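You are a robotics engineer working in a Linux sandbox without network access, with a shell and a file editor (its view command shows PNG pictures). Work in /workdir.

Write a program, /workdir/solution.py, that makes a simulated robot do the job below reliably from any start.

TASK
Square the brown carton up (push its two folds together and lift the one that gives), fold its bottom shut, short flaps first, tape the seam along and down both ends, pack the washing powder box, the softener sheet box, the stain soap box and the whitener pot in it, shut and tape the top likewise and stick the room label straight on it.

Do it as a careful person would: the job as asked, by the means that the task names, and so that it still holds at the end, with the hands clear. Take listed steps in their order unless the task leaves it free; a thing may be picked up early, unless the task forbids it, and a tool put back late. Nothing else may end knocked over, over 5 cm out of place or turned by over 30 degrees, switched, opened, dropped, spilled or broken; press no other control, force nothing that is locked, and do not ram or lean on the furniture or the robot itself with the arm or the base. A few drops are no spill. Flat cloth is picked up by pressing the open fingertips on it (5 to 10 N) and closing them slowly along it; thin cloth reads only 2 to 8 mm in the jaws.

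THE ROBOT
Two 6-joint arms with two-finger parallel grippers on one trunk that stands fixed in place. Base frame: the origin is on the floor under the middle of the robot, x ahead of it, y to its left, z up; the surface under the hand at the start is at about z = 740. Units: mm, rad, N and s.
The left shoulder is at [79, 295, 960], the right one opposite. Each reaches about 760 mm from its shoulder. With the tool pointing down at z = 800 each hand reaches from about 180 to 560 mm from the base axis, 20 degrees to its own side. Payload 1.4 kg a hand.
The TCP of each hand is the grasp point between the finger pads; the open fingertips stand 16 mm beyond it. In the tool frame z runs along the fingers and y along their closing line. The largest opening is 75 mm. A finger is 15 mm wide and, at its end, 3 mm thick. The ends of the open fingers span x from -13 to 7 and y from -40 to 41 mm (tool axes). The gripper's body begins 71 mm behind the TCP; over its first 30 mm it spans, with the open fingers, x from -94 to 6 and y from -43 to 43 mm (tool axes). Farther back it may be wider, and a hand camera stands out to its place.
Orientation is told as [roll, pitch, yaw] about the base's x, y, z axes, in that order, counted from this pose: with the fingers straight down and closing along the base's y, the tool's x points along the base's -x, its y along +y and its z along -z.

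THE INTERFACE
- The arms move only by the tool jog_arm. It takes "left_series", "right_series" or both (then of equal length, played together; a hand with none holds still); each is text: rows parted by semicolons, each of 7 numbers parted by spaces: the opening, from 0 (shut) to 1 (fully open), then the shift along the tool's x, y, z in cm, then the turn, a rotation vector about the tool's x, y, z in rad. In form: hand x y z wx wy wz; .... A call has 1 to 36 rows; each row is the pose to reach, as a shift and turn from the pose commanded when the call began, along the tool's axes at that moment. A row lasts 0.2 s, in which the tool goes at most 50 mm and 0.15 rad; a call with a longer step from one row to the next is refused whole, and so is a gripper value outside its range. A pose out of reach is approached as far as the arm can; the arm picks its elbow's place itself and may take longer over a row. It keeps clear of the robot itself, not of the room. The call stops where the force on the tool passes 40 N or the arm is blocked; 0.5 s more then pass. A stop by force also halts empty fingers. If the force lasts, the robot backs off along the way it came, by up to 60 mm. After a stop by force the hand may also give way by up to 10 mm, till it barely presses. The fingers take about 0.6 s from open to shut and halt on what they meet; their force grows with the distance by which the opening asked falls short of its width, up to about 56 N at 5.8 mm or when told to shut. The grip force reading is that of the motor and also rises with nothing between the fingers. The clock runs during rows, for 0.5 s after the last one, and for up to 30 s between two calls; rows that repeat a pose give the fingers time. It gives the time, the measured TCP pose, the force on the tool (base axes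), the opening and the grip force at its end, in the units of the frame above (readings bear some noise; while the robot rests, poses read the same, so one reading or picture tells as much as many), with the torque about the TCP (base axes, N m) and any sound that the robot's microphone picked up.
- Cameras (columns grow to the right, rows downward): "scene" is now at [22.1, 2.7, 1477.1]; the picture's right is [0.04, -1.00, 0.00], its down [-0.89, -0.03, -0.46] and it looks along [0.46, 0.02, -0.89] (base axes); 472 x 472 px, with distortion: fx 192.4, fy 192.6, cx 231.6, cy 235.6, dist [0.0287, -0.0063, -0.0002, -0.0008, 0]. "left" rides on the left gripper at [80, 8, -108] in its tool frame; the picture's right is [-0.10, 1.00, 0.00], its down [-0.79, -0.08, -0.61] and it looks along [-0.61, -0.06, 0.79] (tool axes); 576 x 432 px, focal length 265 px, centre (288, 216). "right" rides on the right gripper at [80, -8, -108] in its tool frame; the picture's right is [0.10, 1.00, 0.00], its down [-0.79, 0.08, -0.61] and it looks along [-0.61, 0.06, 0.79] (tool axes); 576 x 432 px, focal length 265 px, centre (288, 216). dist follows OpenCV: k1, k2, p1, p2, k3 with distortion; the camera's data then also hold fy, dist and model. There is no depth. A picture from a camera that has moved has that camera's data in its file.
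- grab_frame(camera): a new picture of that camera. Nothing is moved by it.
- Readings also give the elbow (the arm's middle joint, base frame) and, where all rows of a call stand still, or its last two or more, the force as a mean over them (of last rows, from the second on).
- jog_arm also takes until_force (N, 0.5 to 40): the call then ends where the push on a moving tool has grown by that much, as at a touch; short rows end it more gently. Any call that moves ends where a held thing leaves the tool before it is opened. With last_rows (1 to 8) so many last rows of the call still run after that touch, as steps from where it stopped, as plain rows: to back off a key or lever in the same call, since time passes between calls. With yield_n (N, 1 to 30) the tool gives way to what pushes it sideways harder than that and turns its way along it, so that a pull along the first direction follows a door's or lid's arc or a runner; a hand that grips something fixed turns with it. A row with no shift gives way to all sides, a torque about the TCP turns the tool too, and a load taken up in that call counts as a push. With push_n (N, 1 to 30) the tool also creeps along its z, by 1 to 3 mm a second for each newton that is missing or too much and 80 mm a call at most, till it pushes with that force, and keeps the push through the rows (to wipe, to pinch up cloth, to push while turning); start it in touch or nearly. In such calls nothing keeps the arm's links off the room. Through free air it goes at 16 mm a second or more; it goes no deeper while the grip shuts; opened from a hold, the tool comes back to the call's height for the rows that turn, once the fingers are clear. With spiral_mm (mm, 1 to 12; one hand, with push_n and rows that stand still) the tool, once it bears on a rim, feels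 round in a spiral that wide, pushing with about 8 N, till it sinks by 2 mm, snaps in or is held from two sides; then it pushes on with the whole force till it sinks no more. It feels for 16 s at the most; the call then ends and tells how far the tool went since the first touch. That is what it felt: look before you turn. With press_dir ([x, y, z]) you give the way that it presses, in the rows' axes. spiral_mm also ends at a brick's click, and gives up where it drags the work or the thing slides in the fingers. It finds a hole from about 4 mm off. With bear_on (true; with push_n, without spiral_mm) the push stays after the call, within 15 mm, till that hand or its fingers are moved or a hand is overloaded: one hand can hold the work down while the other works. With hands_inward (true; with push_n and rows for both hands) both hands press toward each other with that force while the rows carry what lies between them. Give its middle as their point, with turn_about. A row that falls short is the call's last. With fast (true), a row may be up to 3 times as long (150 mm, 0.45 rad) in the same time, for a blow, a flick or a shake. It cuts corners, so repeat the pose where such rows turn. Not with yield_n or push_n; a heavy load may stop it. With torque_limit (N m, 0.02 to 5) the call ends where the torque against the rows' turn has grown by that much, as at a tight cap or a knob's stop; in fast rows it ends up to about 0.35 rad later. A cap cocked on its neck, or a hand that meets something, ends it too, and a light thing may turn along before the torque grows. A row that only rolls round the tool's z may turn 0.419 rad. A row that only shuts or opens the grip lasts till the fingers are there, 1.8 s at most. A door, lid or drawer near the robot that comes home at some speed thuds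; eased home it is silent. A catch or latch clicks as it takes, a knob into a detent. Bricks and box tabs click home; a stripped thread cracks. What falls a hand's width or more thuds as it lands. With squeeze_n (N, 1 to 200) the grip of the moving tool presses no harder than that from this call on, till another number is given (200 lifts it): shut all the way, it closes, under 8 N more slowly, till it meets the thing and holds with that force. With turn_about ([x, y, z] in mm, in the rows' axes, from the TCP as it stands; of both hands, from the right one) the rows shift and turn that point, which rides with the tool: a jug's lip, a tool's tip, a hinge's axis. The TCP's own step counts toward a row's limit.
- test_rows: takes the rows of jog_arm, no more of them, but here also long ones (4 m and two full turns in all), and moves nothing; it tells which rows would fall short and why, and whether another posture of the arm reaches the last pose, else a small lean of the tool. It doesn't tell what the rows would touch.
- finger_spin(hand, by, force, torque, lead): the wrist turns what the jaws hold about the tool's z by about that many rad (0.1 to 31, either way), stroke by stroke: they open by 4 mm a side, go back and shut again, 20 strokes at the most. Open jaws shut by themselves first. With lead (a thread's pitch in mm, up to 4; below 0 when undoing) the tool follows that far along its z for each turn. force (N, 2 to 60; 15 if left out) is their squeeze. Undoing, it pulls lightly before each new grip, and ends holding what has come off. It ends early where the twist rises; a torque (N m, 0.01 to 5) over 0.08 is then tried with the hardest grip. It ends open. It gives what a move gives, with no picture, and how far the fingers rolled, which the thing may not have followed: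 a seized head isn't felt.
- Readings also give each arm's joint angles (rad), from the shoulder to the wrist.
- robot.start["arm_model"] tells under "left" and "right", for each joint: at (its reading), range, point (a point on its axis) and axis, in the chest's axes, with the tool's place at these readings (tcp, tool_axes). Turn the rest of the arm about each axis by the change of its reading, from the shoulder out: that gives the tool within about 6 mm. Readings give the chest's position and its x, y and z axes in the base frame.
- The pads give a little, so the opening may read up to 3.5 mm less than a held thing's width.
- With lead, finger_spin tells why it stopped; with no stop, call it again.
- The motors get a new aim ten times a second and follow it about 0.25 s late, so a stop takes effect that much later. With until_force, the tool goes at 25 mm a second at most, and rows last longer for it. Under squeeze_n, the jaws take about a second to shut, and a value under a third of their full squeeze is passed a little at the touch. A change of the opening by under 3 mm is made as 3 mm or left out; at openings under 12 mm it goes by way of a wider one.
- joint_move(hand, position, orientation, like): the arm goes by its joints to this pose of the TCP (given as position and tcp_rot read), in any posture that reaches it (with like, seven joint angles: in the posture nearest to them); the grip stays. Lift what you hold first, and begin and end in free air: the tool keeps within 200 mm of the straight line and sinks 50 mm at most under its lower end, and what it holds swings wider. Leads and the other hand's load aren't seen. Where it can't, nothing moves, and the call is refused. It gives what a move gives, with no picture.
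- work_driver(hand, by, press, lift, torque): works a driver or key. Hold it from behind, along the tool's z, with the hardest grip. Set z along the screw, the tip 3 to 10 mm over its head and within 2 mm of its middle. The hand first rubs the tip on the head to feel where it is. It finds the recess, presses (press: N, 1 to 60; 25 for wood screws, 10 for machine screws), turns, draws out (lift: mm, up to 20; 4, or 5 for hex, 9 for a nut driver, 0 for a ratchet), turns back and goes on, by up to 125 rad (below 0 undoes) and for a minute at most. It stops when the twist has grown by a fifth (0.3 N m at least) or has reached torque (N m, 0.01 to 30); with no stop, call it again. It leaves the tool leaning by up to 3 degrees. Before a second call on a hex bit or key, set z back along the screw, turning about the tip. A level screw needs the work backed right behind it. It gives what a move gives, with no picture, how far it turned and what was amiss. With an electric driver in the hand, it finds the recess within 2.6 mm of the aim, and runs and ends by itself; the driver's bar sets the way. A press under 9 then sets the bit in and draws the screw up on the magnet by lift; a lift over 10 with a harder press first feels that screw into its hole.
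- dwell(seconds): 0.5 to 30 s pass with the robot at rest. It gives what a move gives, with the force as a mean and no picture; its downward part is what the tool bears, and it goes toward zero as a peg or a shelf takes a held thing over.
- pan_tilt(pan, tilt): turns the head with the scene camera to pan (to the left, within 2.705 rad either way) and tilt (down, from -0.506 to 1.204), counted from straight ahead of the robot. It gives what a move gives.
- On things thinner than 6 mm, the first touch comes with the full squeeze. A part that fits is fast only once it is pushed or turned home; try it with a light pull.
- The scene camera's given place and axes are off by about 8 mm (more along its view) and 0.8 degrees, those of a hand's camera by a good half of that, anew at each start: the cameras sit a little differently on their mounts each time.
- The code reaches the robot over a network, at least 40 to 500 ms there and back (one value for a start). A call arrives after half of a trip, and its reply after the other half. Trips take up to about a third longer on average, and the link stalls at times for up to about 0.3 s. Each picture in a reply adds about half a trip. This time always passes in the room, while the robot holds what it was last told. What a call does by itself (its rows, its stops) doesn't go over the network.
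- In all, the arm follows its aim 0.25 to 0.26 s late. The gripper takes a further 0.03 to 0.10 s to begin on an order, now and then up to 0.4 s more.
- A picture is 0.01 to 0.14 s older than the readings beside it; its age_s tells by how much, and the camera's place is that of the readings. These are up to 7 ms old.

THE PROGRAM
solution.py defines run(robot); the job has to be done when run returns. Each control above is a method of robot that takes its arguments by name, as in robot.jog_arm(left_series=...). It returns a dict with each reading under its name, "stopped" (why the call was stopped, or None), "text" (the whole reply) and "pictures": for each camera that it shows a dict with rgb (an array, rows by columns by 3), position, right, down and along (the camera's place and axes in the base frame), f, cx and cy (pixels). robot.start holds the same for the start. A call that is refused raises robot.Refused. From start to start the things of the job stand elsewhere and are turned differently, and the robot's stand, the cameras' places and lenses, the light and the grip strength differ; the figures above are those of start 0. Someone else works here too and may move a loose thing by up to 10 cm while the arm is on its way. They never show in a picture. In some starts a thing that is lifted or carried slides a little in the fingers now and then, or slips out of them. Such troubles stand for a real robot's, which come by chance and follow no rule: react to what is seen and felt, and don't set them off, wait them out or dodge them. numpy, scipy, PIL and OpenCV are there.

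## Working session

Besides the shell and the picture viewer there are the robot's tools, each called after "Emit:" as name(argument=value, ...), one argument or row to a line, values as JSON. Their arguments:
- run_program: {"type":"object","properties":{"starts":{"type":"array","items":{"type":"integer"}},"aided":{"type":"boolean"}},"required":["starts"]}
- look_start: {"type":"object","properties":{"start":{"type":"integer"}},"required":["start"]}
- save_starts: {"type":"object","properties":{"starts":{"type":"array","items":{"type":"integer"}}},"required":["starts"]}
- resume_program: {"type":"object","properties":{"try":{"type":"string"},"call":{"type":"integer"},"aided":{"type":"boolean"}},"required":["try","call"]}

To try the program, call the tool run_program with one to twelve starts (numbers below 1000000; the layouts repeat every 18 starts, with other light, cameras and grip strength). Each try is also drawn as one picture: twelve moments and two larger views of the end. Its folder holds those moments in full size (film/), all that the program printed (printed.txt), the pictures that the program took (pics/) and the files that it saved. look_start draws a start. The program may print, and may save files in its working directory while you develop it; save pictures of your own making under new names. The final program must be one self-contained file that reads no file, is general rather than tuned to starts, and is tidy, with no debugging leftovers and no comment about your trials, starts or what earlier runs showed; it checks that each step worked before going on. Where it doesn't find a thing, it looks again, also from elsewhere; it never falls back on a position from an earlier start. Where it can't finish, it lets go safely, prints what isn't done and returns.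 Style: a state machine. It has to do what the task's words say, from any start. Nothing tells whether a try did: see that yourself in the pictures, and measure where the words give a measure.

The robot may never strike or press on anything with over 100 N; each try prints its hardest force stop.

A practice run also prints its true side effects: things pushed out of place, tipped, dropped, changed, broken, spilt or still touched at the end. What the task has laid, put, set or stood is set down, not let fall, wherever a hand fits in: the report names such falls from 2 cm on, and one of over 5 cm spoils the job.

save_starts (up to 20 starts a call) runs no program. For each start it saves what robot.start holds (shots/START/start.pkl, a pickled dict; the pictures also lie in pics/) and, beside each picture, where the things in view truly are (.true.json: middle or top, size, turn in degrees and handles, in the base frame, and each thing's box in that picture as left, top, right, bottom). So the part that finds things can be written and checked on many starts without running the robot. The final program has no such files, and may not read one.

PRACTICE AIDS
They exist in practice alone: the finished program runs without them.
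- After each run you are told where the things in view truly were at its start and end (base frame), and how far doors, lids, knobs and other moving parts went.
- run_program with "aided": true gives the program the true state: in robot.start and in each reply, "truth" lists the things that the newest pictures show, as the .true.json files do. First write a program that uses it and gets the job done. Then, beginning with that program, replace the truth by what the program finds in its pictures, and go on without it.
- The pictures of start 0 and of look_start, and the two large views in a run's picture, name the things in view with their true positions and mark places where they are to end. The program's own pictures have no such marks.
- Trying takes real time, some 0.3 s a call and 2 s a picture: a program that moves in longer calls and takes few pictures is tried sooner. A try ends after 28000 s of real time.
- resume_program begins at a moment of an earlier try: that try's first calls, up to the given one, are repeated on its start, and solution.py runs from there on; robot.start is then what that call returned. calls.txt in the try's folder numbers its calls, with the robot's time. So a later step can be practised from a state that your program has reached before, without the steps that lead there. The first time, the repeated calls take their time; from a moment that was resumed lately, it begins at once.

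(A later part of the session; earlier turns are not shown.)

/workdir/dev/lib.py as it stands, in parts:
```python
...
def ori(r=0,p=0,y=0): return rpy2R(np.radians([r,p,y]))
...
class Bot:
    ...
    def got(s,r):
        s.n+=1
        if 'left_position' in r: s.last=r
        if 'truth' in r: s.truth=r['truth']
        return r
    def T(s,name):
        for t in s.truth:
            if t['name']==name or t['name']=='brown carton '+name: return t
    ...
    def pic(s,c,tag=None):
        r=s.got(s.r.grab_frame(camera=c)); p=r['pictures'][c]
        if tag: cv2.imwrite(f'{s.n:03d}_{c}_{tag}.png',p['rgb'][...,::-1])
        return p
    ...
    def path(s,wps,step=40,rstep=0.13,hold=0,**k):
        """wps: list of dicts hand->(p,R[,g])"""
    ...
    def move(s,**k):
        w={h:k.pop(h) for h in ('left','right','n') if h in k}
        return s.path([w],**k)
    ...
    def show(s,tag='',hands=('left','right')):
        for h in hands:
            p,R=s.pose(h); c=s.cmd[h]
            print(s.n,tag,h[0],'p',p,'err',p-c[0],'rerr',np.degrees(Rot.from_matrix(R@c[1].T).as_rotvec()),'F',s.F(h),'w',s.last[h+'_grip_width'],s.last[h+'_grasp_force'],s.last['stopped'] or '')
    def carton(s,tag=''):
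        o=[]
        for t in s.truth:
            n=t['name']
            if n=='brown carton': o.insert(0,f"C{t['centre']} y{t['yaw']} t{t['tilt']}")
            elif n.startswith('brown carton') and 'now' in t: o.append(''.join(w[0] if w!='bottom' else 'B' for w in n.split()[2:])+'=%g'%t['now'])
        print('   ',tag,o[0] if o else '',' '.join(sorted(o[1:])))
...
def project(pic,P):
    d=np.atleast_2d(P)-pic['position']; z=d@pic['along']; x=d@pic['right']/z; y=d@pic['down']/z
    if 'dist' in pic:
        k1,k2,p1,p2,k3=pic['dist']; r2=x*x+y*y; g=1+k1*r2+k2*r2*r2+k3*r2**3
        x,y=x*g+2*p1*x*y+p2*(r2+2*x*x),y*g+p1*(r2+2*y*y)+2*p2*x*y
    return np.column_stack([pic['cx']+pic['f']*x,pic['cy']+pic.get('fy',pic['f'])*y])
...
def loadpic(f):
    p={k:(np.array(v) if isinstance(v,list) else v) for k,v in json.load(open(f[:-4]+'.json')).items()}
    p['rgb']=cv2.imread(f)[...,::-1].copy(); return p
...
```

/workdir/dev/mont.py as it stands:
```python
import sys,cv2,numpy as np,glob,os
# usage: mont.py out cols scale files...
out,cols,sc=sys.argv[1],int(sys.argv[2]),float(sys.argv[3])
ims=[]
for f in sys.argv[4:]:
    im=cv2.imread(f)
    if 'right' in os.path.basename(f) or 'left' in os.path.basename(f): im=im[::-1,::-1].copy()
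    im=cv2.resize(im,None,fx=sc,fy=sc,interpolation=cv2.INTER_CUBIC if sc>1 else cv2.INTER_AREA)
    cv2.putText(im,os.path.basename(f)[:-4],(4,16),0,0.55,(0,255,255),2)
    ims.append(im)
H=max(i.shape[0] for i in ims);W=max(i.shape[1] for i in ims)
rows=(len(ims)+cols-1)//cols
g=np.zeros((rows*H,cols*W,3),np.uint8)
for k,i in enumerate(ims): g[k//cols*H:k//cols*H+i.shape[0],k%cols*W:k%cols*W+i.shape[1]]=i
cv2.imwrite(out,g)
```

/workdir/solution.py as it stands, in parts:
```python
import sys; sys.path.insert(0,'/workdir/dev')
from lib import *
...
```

View /workdir/tmp/a.png

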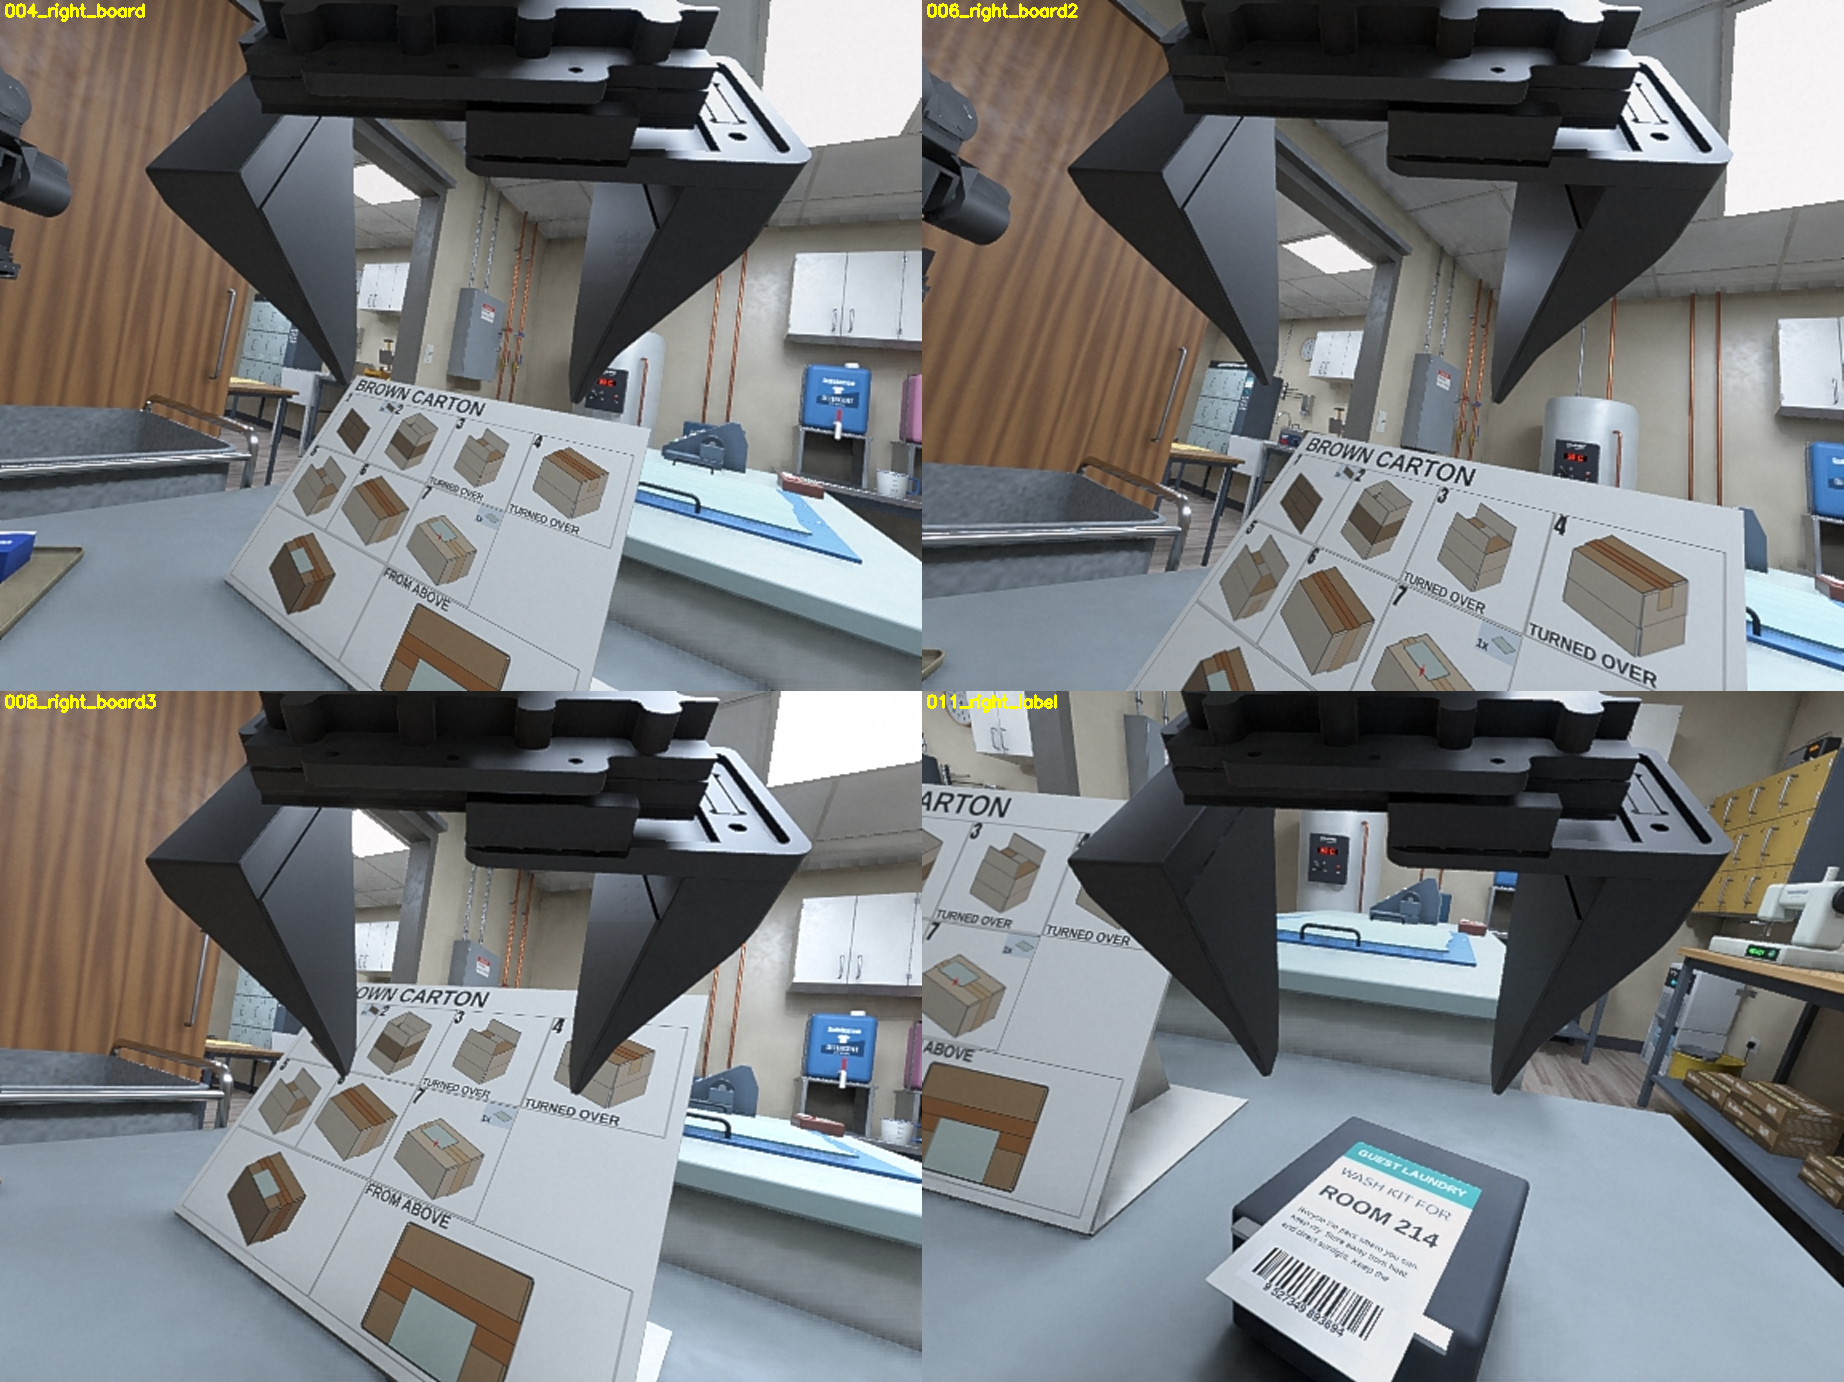

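View /workdir/tmp/b.png

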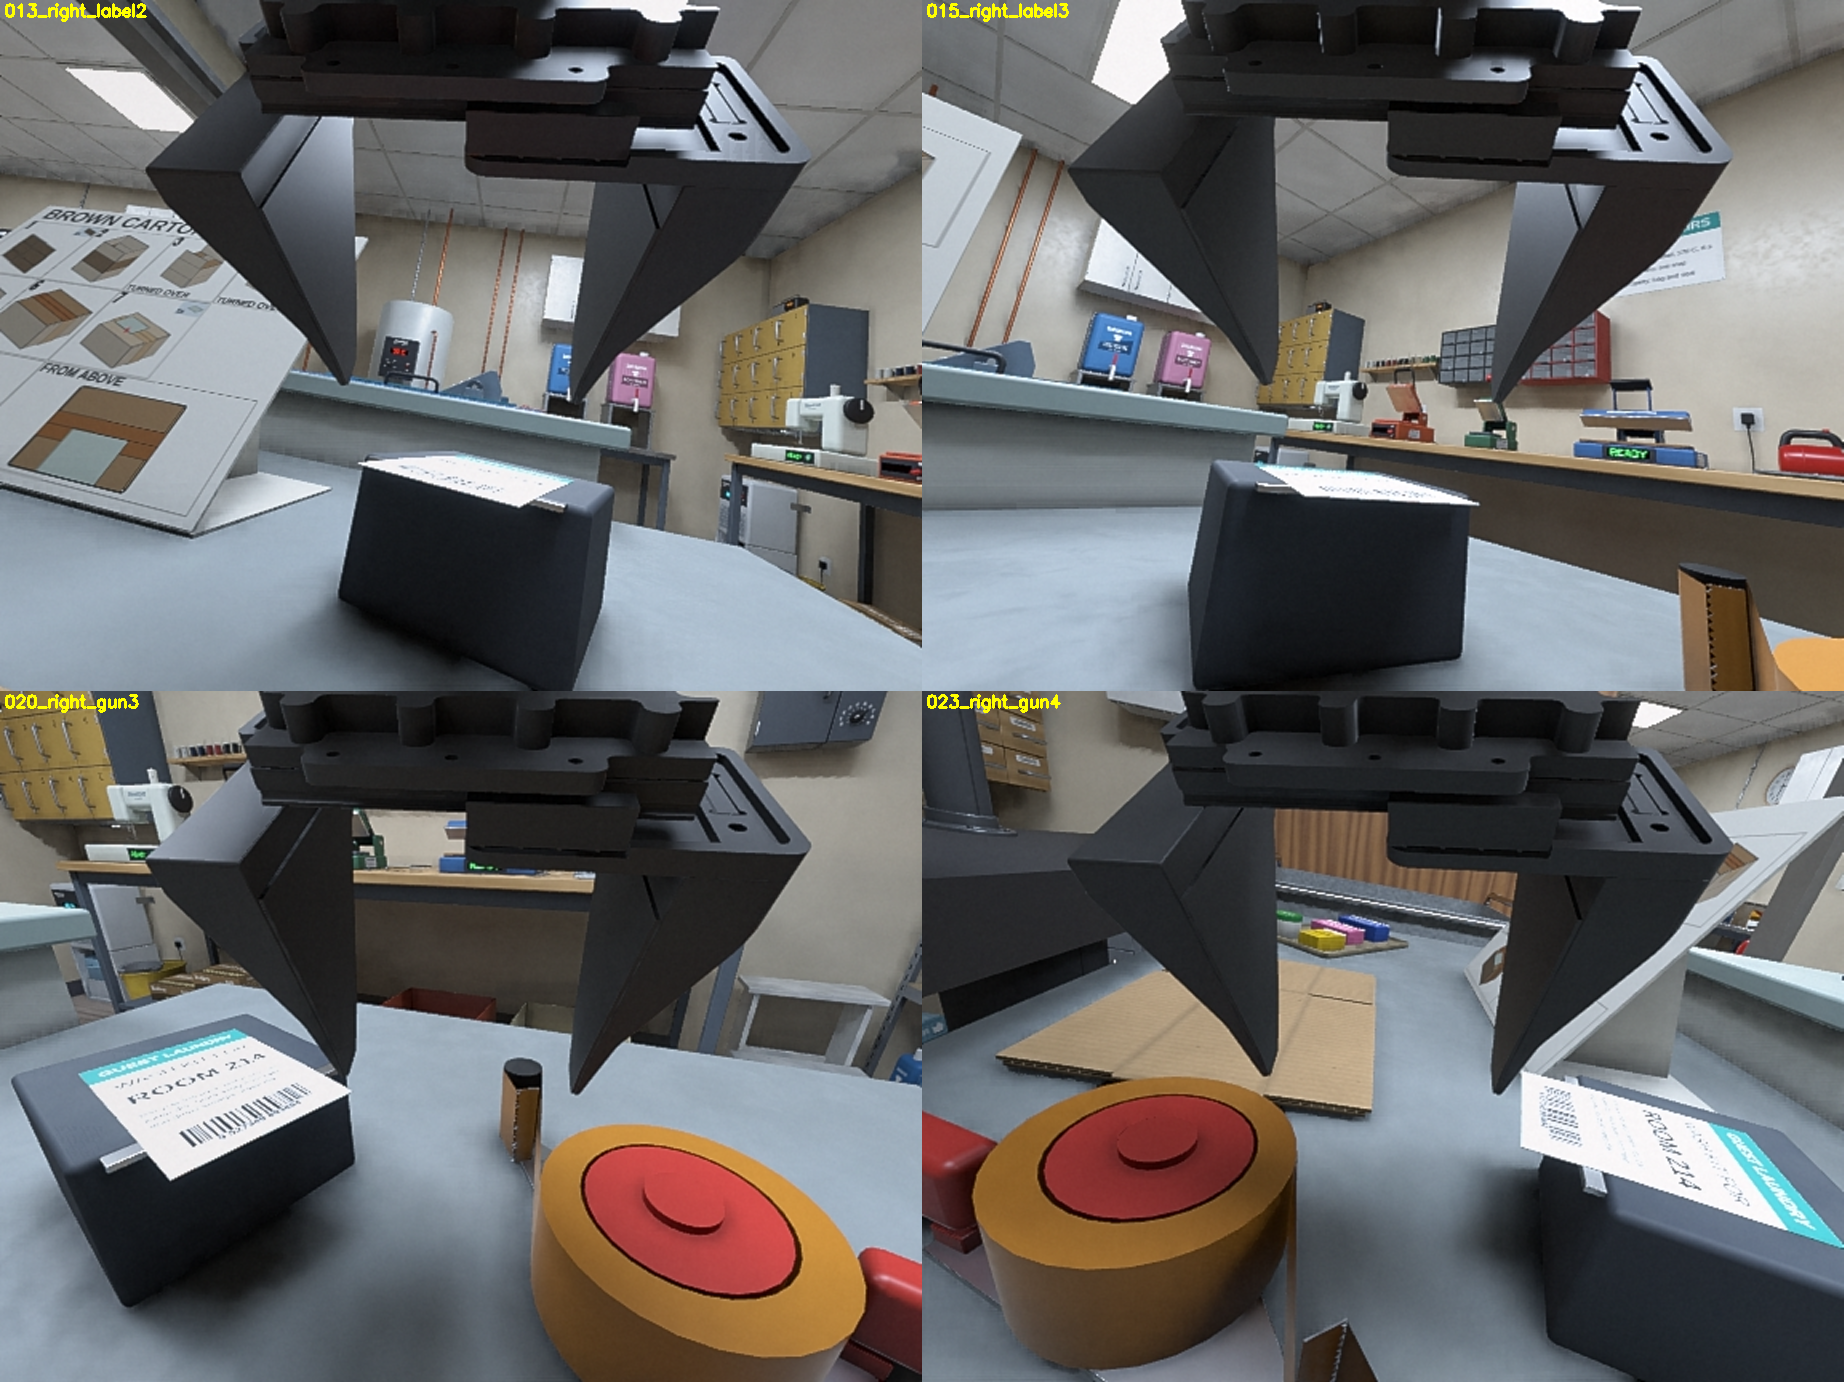

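View /workdir/tmp/c.png

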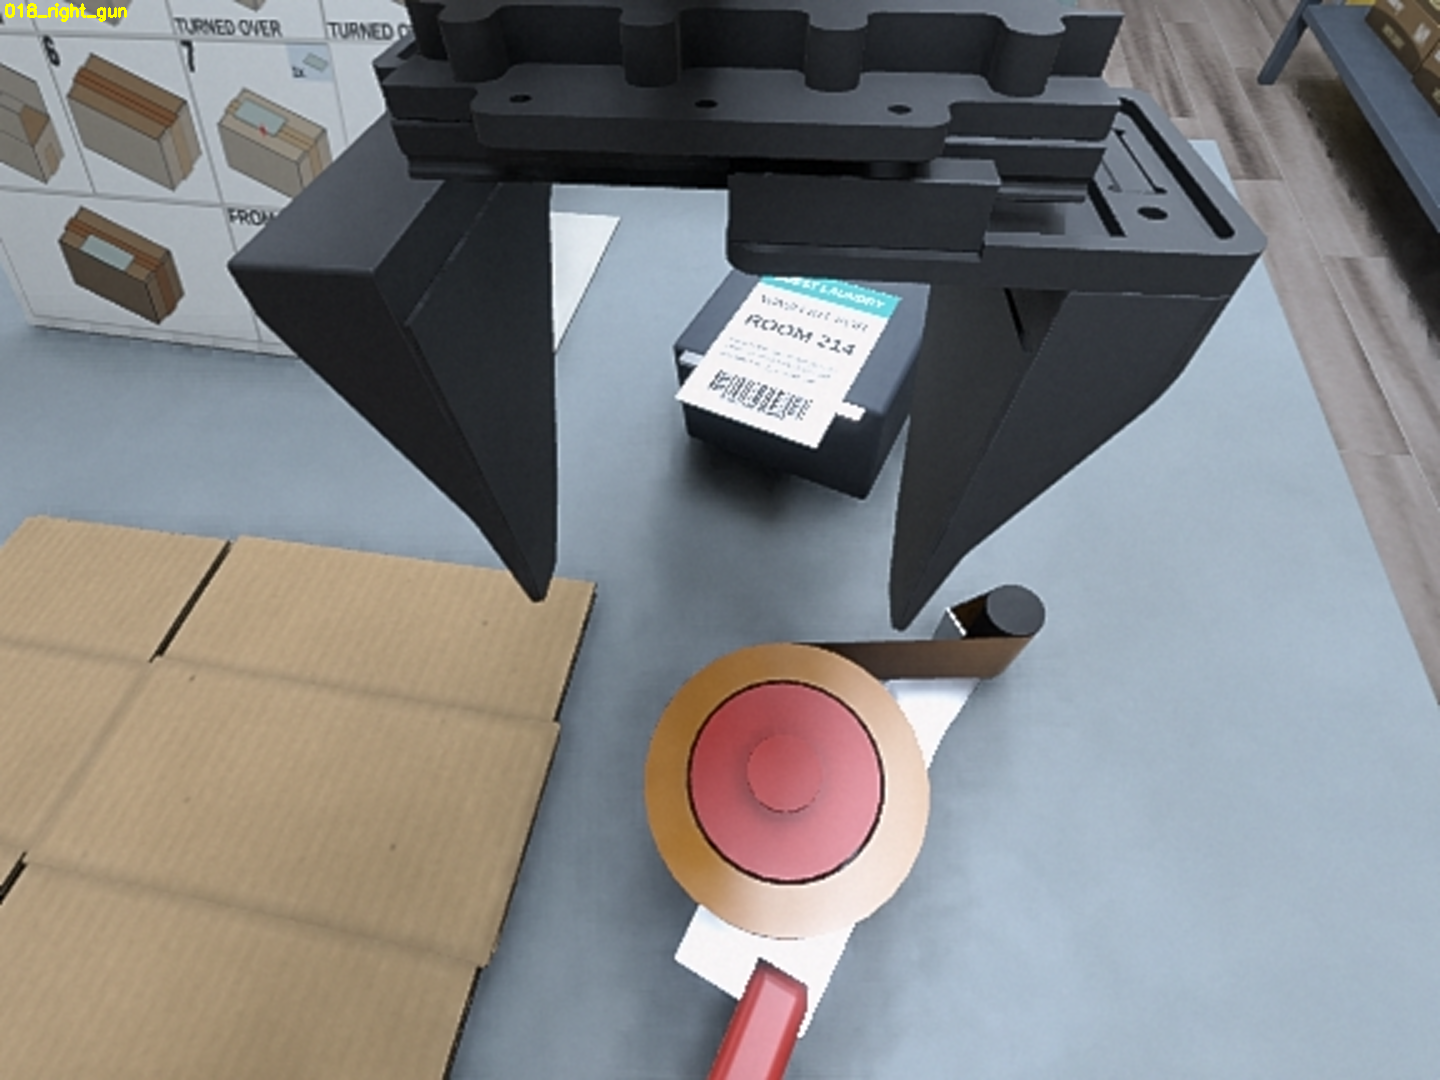

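```bash
cd /workdir/dev; cat > ../tmp/r.py <<'EOF'
import sys; sys.path.insert(0,'/workdir/dev')
from lib import *
im=cv2.imread('/workdir/runs/004_start0/011_right_label.png')[::-1,::-1]
a=cv2.imread('/workdir/runs/004_start0/008_right_board3.png')[::-1,::-1]
c=cv2.imread('/workdir/runs/004_start0/006_right_board2.png')[::-1,::-1]
o=np.vstack([cv2.resize(a[230:432,100:400],None,fx=4,fy=4,interpolation=cv2.INTER_LANCZOS4),cv2.resize(c[270:432,210:510],None,fx=4,fy=4,interpolation=cv2.INTER_LANCZOS4)])
cv2.imwrite('/workdir/tmp/a.png',o)
import glob
print(sorted(glob.glob('/workdir/runs/004_start0/pics/*.png')))
def ortho(p,z,x0,x1,y0,y1,s=3):
    xs=np.arange(x1,x0,-1/s); ys=np.arange(y1,y0,-1/s)
    X,Y=np.meshgrid(xs,ys,indexing='ij'); uv=project(p,np.column_stack([X.ravel(),Y.ravel(),np.full(X.size,z)])).reshape(*X.shape,2).astype(np.float32)
    o=cv2.remap(p['rgb'][...,::-1].copy(),uv[...,0],uv[...,1],cv2.INTER_CUBIC)
    for x in range(int(x0//20+1)*20,x1,20): cv2.line(o,(0,int((x1-x)*s)),(2000,int((x1-x)*s)),(0,255,0),1); cv2.putText(o,str(x),(0,int((x1-x)*s)),0,.4,(0,0,0))
    for y in range(int(y0//20+1)*20,y1,20): cv2.line(o,(int((y1-y)*s),0),(int((y1-y)*s),2000),(0,255,0),1); cv2.putText(o,str(y),(int((y1-y)*s),10),0,.4,(0,0,0))
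    return o
for f in sorted(glob.glob('/workdir/runs/004_start0/pics/*right.png')):
    p=loadpic(f); print(f,p['position'])
    if abs(p['position'][2]-1065)<15 and p['position'][1]<-300 and p['along'][2]<-.85:
        cv2.imwrite('/workdir/tmp/b.png',np.hstack([ortho(p,797,200,500,-520,-280),ortho(p,743,200,500,-520,-280)]))
EOF
python3 ../tmp/r.py
```

```text
['/workdir/runs/004_start0/pics/000_left.png', '/workdir/runs/004_start0/pics/000_right.png', '/workdir/runs/004_start0/pics/000_scene.png', '/workdir/runs/004_start0/pics/002_scene.png', '/workdir/runs/004_start0/pics/004_right.png', '/workdir/runs/004_start0/pics/007_right.png', '/workdir/runs/004_start0/pics/009_right.png', '/workdir/runs/004_start0/pics/013_right.png', '/workdir/runs/004_start0/pics/015_right.png', '/workdir/runs/004_start0/pics/018_right.png', '/workdir/runs/004_start0/pics/021_right.png', '/workdir/runs/004_start0/pics/024_right.png', '/workdir/runs/004_start0/pics/028_right.png', '/workdir/runs/004_start0/pics/029_scene.png']
/workdir/runs/004_start0/pics/000_right.png [ 190.1  -43.8 1064.5]
/workdir/runs/004_start0/pics/004_right.png [ 277.5 -254.4 1019.9]
/workdir/runs/004_start0/pics/007_right.png [ 354.6 -173.4  997.1]
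/workdir/runs/004_start0/pics/009_right.png [ 369.1 -207.4  936.6]
/workdir/runs/004_start0/pics/013_right.png [ 402.2 -367.7  960.3]
/workdir/runs/004_start0/pics/015_right.png [ 324.1 -363.6  842.2]
/workdir/runs/004_start0/pics/018_right.png [ 391.5 -213.7  831.1]
/workdir/runs/004_start0/pics/021_right.png [ 291.2 -375.5 1068. ]
/workdir/runs/004_start0/pics/024_right.png [ 396.3 -237.1  915.7]
/workdir/runs/004_start0/pics/028_right.png [ 399.8 -523.   914.2]
```

View /workdir/tmp/a.png

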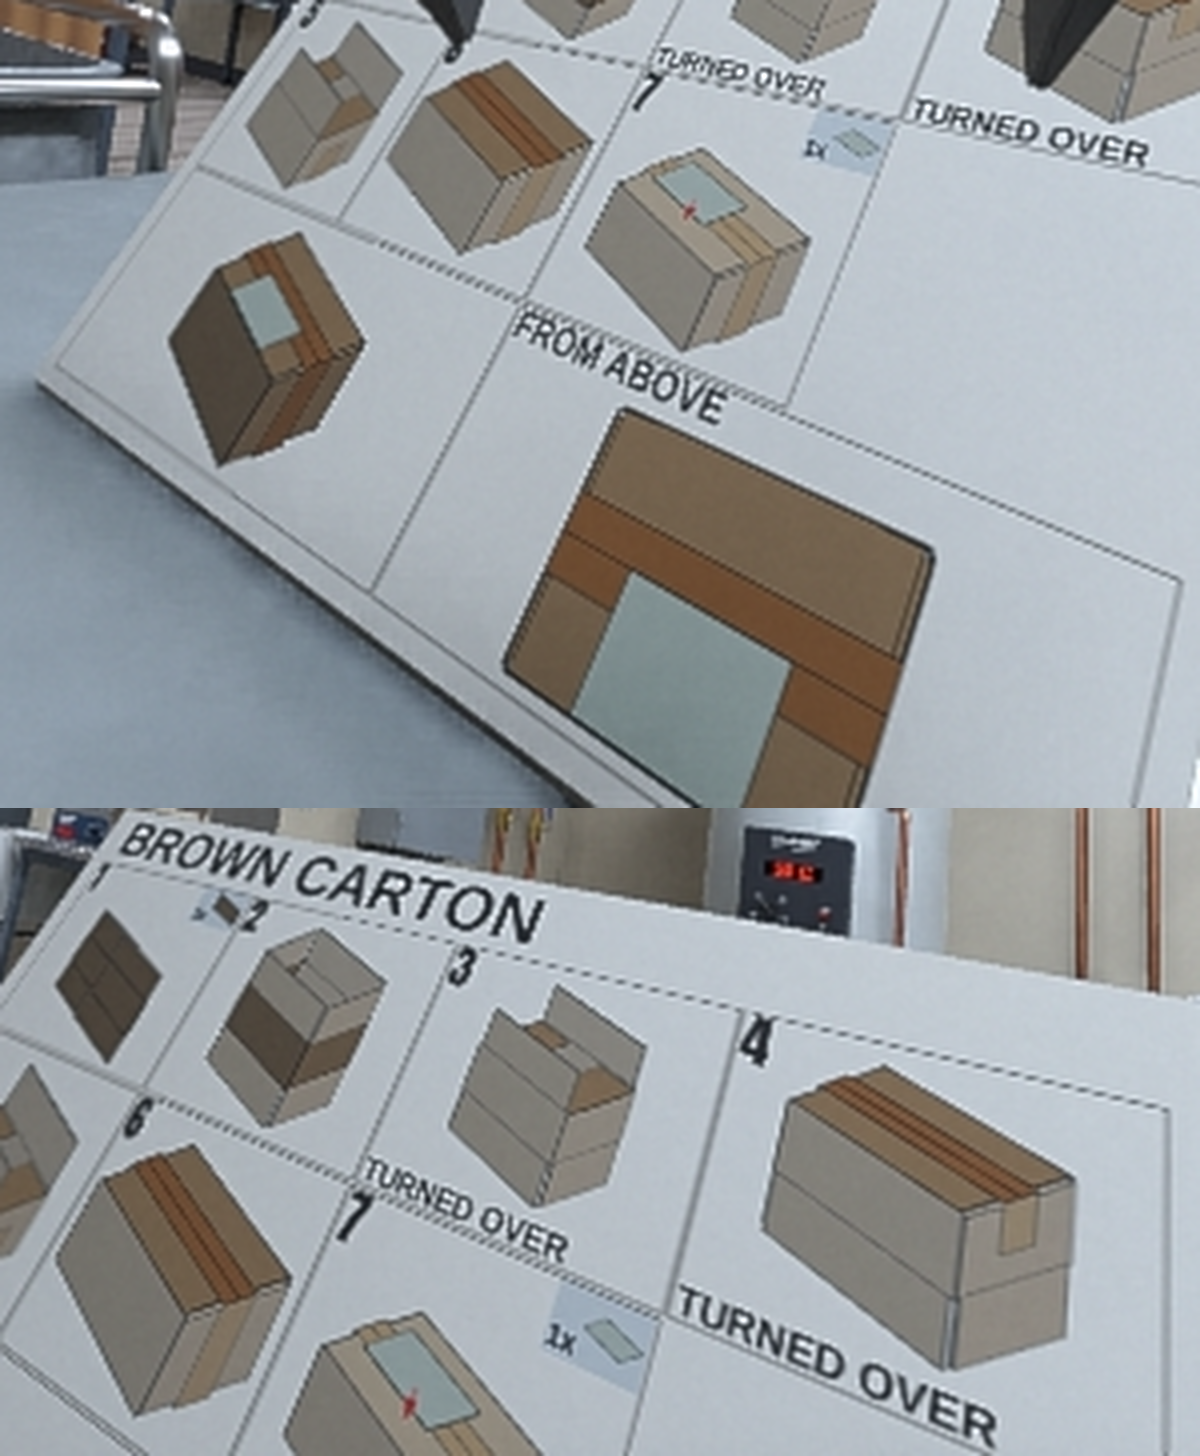

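View /workdir/tmp/b.png

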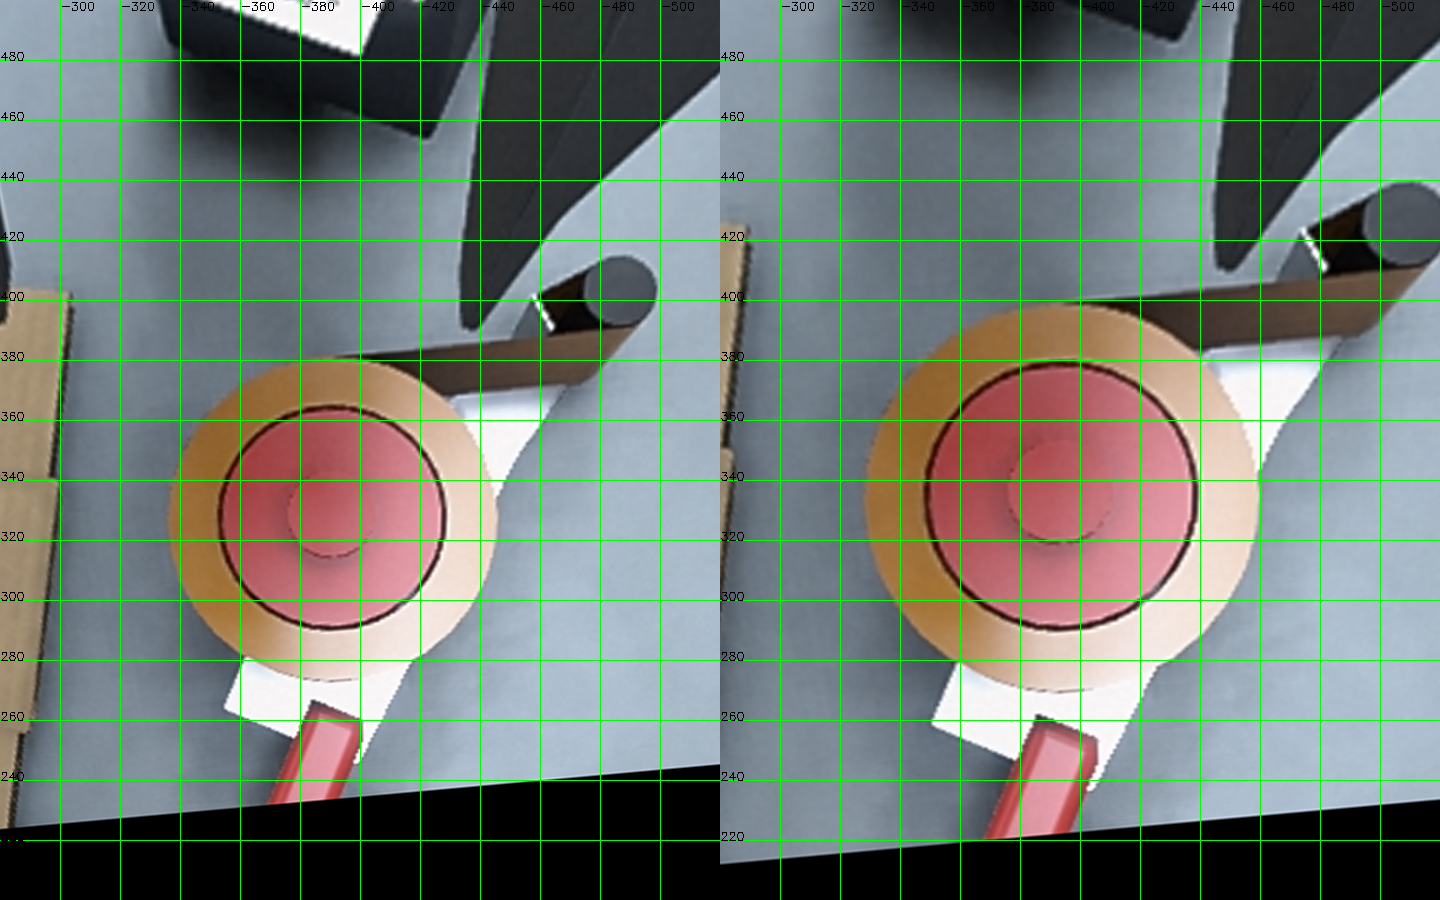

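```bash
cd /workdir; cat >> dev/lib.py <<'EOF'
def tip(p,R,off=(0,0,16)):
    """TCP pose that puts the tool point off at p"""
    return np.asarray(p,float)-R@np.asarray(off,float),R
EOF
cat > solution.py <<'EOF'
import sys; sys.path.insert(0,'/workdir/dev')
from lib import *
def run(robot):
    b=Bot(robot)
    c=b.T('brown carton'); print(c)
    x=308
    RL=ori(-45,0,0); RR=ori(15,0,0)
    print(RL[:,2],RR[:,2])
    offR=(0,-22,16); gR=0.6
    b.move(left=(*tip([x,120,850],RL),0),right=(*tip([x,-295,850],RR,offR),gR),hold=2); b.show()
    b.move(left=tip([x,110,765],RL),right=tip([x,-292,765],RR,offR),hold=2); b.show()
    for z in (750,742,736,730):
        b.move(left=tip([x,110,z],RL),right=tip([x,-292,z],RR,offR),hold=2); b.show(str(z))
    b.pic('left','a'); b.pic('right','a'); b.pic('scene','a')
    for d in (15,25,35,45):
        b.move(left=tip([x,110-d,732],RL),right=tip([x,-292+d,732],RR,offR),hold=2); b.show(str(d)); b.carton()
    b.pic('left','b'); b.pic('right','b')
    for a in (5,10,15,20,30,40):
        A=np.radians(a)
        b.move(left=tip([x,65,732],RL),right=tip([x,-129-150*np.cos(A)+30,735+150*np.sin(A)],ori(15+a*.6,0,0),offR),hold=2); b.show(str(a)); b.carton()
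    b.pic('left','c'); b.pic('right','c'); b.pic('scene','c')
EOF
```

```text
(no output)
```

Emit:
run_program(
  starts=[0],
  aided=true,
)

```text
start 0: the program ran to its end; ended at 23 s after 24 calls; force stops 0; side effects: kit carton right is still touched; kit carton back is still touched; kit carton is still touched; picture: runs/005_start0/film.png
truly, at the start (base frame, mm): brown carton middle [308.0, -19.0, 742.0], turned -90.0 degrees; washing powder box middle [401.0, 391.0, 760.0], turned 145.0 degrees; brown carton inside top [266.0, -19.0, 818.0], turned -90.0 degrees; softener sheet box middle [352.0, 321.0, 757.0], turned 145.0 degrees; stain soap box middle [335.0, 222.0, 757.0], turned 145.0 degrees; whitener pot middle [264.0, 271.0, 764.0], turned 145.0 degrees; room label middle [550.0, -365.0, 815.0], turned -108.0 degrees; brown carton left bottom flap middle [226.0, 17.0, 748.0], turned to 0.0 degrees (shut 90.0, open 0.0); brown carton left wall middle [308.0, 16.0, 748.0], turned to 2.0 degrees (shut 90.0, open 0.0); brown carton front bottom flap middle [222.0, -18.0, 742.0], turned to 0.0 degrees (shut 90.0, open 0.0); brown carton left top flap middle [391.0, 16.0, 748.0], turned to 0.0 degrees (shut 90.0, open 0.0); brown carton front top flap middle [395.0, -19.0, 742.0], turned to 0.0 degrees (shut 90.0, open 0.0); brown carton back bottom flap middle [221.0, -168.0, 751.0], turned to 0.0 degrees (shut 90.0, open 0.0); brown carton back wall middle [307.0, -169.0, 751.0], turned to 178.0 degrees (shut 90.0, open 0.0); goods tray middle [350.0, 319.0, 746.0], turned 145.0 degrees; brown carton back top flap middle [394.0, -169.0, 751.0], turned to 0.0 degrees (shut 90.0, open 0.0)
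truly, at the end (base frame, mm): brown carton middle [313.0, -18.0, 765.0], turned -89.0 degrees; washing powder box middle [401.0, 391.0, 760.0], turned 145.0 degrees; brown carton inside top [271.0, -8.0, 841.0], turned -89.0 degrees; softener sheet box middle [352.0, 321.0, 757.0], turned 145.0 degrees; stain soap box middle [335.0, 222.0, 757.0], turned 145.0 degrees; whitener pot middle [264.0, 271.0, 764.0], turned 145.0 degrees; room label middle [550.0, -365.0, 815.0], turned -108.0 degrees; brown carton right wall middle [317.0, -201.0, 793.0], turned to 2.0 degrees (shut 90.0, open 0.0); brown carton left wall middle [312.0, 18.0, 766.0], turned to 2.0 degrees (shut 90.0, open 0.0); brown carton back wall middle [317.0, -165.0, 795.0], turned to 178.0 degrees (shut 90.0, open 0.0); brown carton right top flap middle [400.0, -199.0, 792.0], turned to 0.0 degrees (shut 90.0, open 0.0); brown carton right bottom flap middle [235.0, -202.0, 794.0], turned to 0.0 degrees (shut 90.0, open 0.0); brown carton left top flap middle [394.0, 20.0, 765.0], turned to 0.0 degrees (shut 90.0, open 0.0); brown carton left bottom flap middle [230.0, 16.0, 767.0], turned to 0.0 degrees (shut 90.0, open 0.0); brown carton back top flap middle [403.0, -163.0, 793.0], turned to 0.0 degrees (shut 90.0, open 0.0); brown carton back bottom flap middle [230.0, -167.0, 796.0], turned to 0.0 degrees (shut 90.0, open 0.0)
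truly, parts that move: brown carton left bottom flap turns from 90 (shut) to 0 (open) degrees: 0 at the start, 0 to 0 on the way, 0 at the end; brown carton left wall turns from 90 (shut) to 0 (open) degrees: 2 at the start, 2 to 2 on the way, 2 at the end; brown carton front bottom flap turns from 90 (shut) to 0 (open) degrees: 0 at the start, 0 to 0 on the way, 0 at the end; brown carton left top flap turns from 90 (shut) to 0 (open) degrees: 0 at the start, 0 to 0 on the way, 0 at the end; brown carton front top flap turns from 90 (shut) to 0 (open) degrees: 0 at the start, 0 to 0 on the way, 0 at the end; brown carton back bottom flap turns from 90 (shut) to 0 (open) degrees: 0 at the start, 0 to 0 on the way, 0 at the end; brown carton back wall turns from 90 (shut) to 0 (open) degrees: 178 at the start, 178 to 178 on the way, 178 at the end; brown carton back top flap turns from 90 (shut) to 0 (open) degrees: 0 at the start, 0 to 0 on the way, 0 at the end
.0 t2 btf=0 bw=178 lBf=0 ltf=0 lw=2 rBf=0 rtf=0 rw=2
12 35 l p [314.7  99.8 753.5] err [ 6.7 13.5 10.2] rerr [-0.8  0.5  2.1] F [ 0.  15.6 13.3] w 0.0 41.2 
12 35 r p [ 309.7 -262.   759.9] err [  1.7 -22.1   6.8] rerr [-5.3 -0.2  0.8] F [-0.1 -7.9 10.6] w 45.2 1.1 
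     C[309.0, -18.0, 746.0] y-91.0 t2 btf=0 bw=178 lBf=0 ltf=0 lw=2 rBf=0 rtf=0 rw=2
13 45 l p [314.3  98.2 753.5] err [ 6.3 21.9 10.2] rerr [-0.5  1.2  2.9] F [-2.7 23.  18. ] w 0.0 41.2 
13 45 r p [ 309.7 -257.6  760. ] err [  1.7 -27.7   6.9] rerr [-5.8 -0.1  0.7] F [ -0.5 -11.6   9.6] w 45.2 1.5 
     C[309.0, -19.0, 746.0] y-91.0 t2 bBf=0 btf=0 bw=178 lBf=0 ltf=0 lw=2 rBf=0 rtf=0 rw=2
16 5 l p [314.3  97.9 753.6] err [ 6.3 21.6 10.3] rerr [-0.5  1.5  3.2] F [-1.4 22.3 16. ] w 0.0 40.5 
16 5 r p [ 309.8 -258.   760.5] err [  1.8 -25.5  -9.6] rerr [-8.3 -0.1  0.3] F [ 3.3 -4.4 -2.7] w 45.5 2.6 
     C[309.0, -19.0, 746.0] y-91.0 t2 bBf=0 btf=0 bw=178 lBf=0 ltf=0 lw=2 rBf=0 rtf=0 rw=2
17 10 l p [314.3  97.8 753.6] err [ 6.3 21.5 10.3] rerr [-0.4  1.5  3.2] F [-2.1 23.1 17.4] w 0.0 40.9 
17 10 r p [ 308.5 -258.5  770.1] err [  0.5 -26.6 -13.8] rerr [-8.8  0.2 -0.6] F [ 1.7 -4.4 -3.6] w 45.5 2.8 
     C[308.0, -19.0, 748.0] y-91.0 t1 bBf=0 btf=0 bw=178 lBf=0 ltf=0 lw=2 rBf=0 rtf=0 rw=2
18 15 l p [314.3  97.8 753.5] err [ 6.3 21.5 10.2] rerr [-0.4  1.5  3.2] F [-2.5 23.5 16.6] w 0.0 41.0 
18 15 r p [ 303.6 -258.7  780. ] err [ -4.4 -28.4 -17.4] rerr [-9.8  1.  -0.4] F [ 0.3 -5.6 -3.6] w 45.5 3.8 
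     C[307.0, -19.0, 751.0] y-92.0 t1 bBf=0 btf=0 bw=178 lBf=0 ltf=0 lw=2 rBf=0 rtf=0 rw=2
19 20 l p [314.3  97.8 753.5] err [ 6.3 21.5 10.2] rerr [-0.4  1.5  3.2] F [-1.7 22.9 18.5] w 0.0 41.2 
19 20 r p [ 305.9 -258.8  790.9] err [ -2.1 -31.2 -19.6] rerr [-10.3   0.5  -0.1] F [-0.8 -6.2 -4.1] w 45.5 3.8 
     C[308.0, -19.0, 754.0] y-91.0 t2 bBf=0 btf=0 bw=178 lBf=0 ltf=0 lw=2 rBf=0 rtf=0 rw=2
20 30 l p [314.3  97.8 753.5] err [ 6.3 21.5 10.2] rerr [-0.2  1.5  3.2] F [-1.6 24.1 17.7] w 0.0 41.4 
20 30 r p [ 314.4 -257.2  812.7] err [  6.4 -38.  -22.7] rerr [-12.5  -0.9  -0.5] F [ 0.8 -7.4 -3.7] w 45.9 4.2 
     C[311.0, -18.0, 760.0] y-90.0 t5 bBf=0 btf=0 bw=178 lBf=0 ltf=0 lw=2 rBf=0 rtf=0 rw=2
21 40 l p [314.3  97.8 753.5] err [ 6.3 21.5 10.2] rerr [-0.2  1.5  3.2] F [-2.  23.5 16.6] w 0.0 41.4 
21 40 r p [ 319.3 -254.8  830.9] err [ 11.3 -47.9 -26.8] rerr [-15.5  -2.3  -0.4] F [  0.3 -10.2  -2.5] w 45.9 5.7 
     C[313.0, -18.0, 765.0] y-89.0 t8 bBf=0 btf=0 bw=178 lBf=0 ltf=0 lw=2 rBf=0 rtf=0 rw=2
```

```bash
cd /workdir/runs/005_start0; head -22 printed.txt; python3 /workdir/dev/mont.py /workdir/tmp/a.png 3 1.1 0*_a.png 0*_b.png 0*_c.png
```

```text
{'name': 'brown carton', 'centre': [308.0, -19.0, 742.0], 'size': [220.0, 96.0, 4.0], 'yaw': -90.0, 'tilt': 0, 'foot_top_z': [740.0, 743.0]}
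[ 0.  -0.7 -0.7] [ 0.   0.3 -1. ]
1  l p [309.2 133.4 865. ] err [1.2 2.1 3.7] rerr [ 1.3 -1.  -0.8] F [ 0.8 -0.8  2.9] w 0.0 41.3 
1  r p [ 309.  -277.9  875.8] err [ 1.  -0.   4.7] rerr [-0.9 -0.3 -1.1] F [ 1.8 -0.1  2.7] w 44.9 0.0 
2  l p [311.7 124.3 778.8] err [3.7 3.  2.5] rerr [ 0.7 -0.9 -0.1] F [0.  1.5 1.3] w 0.0 41.1 
2  r p [ 309.4 -277.4  790.1] err [ 1.4 -2.5  4. ] rerr [-0.8 -0.2 -0.8] F [ 0.4 -0.5  1.9] w 44.9 0.0 
3 750 l p [312.2 123.5 764.9] err [4.2 2.2 3.6] rerr [ 0.7 -1.  -0.1] F [1.3 1.5 3. ] w 0.0 41.7 
3 750 r p [ 308.6 -277.4  774.8] err [ 0.6 -2.5  3.7] rerr [-0.8 -0.3 -0.8] F [-0.1 -1.1  2.9] w 44.9 0.1 
4 742 l p [311.5 123.6 757.6] err [3.5 2.3 4.3] rerr [ 0.7 -0.8 -0.1] F [0.4 0.9 3.3] w 0.0 40.9 
4 742 r p [ 310.  -277.5  767. ] err [ 2.  -2.6  3.9] rerr [-0.8 -0.5 -0.8] F [-0.5 -0.8  3.2] w 44.9 0.1 
5 736 l p [311.1 123.5 754.2] err [3.1 2.2 6.9] rerr [ 0.6 -0.7  0. ] F [-0.4  2.9  7. ] w 0.0 41.3 
5 736 r p [ 309.3 -277.3  762. ] err [ 1.3 -2.4  4.9] rerr [-0.8 -0.1 -0.8] F [ 0.6 -2.5  5.1] w 44.9 0.0 
6 730 l p [311.4 123.  753.7] err [ 3.4  1.7 12.4] rerr [-0.5 -0.3  0.3] F [-2.4  6.4 10.3] w 0.0 41.6 
6 730 r p [ 309.3 -277.4  761.8] err [ 1.3 -2.5 10.7] rerr [-0.8 -0.1 -0.8] F [-1.6 -2.3 11.1] w 44.9 0.3 
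10 15 l p [313.8 113.6 753.9] err [ 5.8  7.3 10.6] rerr [-0.8 -0.   1.3] F [1.1 9.3 8.9] w 0.0 41.0 
10 15 r p [ 309.  -275.7  760.8] err [  1.  -15.8   7.7] rerr [-3.5 -0.   0.2] F [-0.6 -6.4 11.4] w 45.2 1.1 
     C[308.0, -19.0, 744.0] y-90.0 t1 btf=0 bw=178 lBf=0 ltf=0 lw=2 rBf=-0 rtf=-0 rw=2
11 25 l p [314.8 104.6 753.6] err [ 6.8  8.3 10.3] rerr [-0.9 -0.2  1.4] F [ 0.  10.9 10.8] w 0.0 41.5 
11 25 r p [ 308.7 -274.4  760. ] err [  0.7 -24.5   6.9] rerr [-5.7  0.   0.6] F [-0.7 -9.4 11.7] w 45.5 2.2 
     C[308.0, -19.0, 746.0] y-90.0 t2 btf=0 bw=178 lBf=0 ltf=0 lw=2 rBf=0 rtf=0 rw=2
12 35 l p [314.7  99.8 753.5] err [ 6.7 13.5 10.2] rerr [-0.8  0.5  2.1] F [ 0.  15.6 13.3] w 0.0 41.2 
12 35 r p [ 309.7 -262.   759.9] err [  1.7 -22.1   6.8] rerr [-5.3 -0.2  0.8] F [-0.1 -7.9 10.6] w 45.2 1.1 
```

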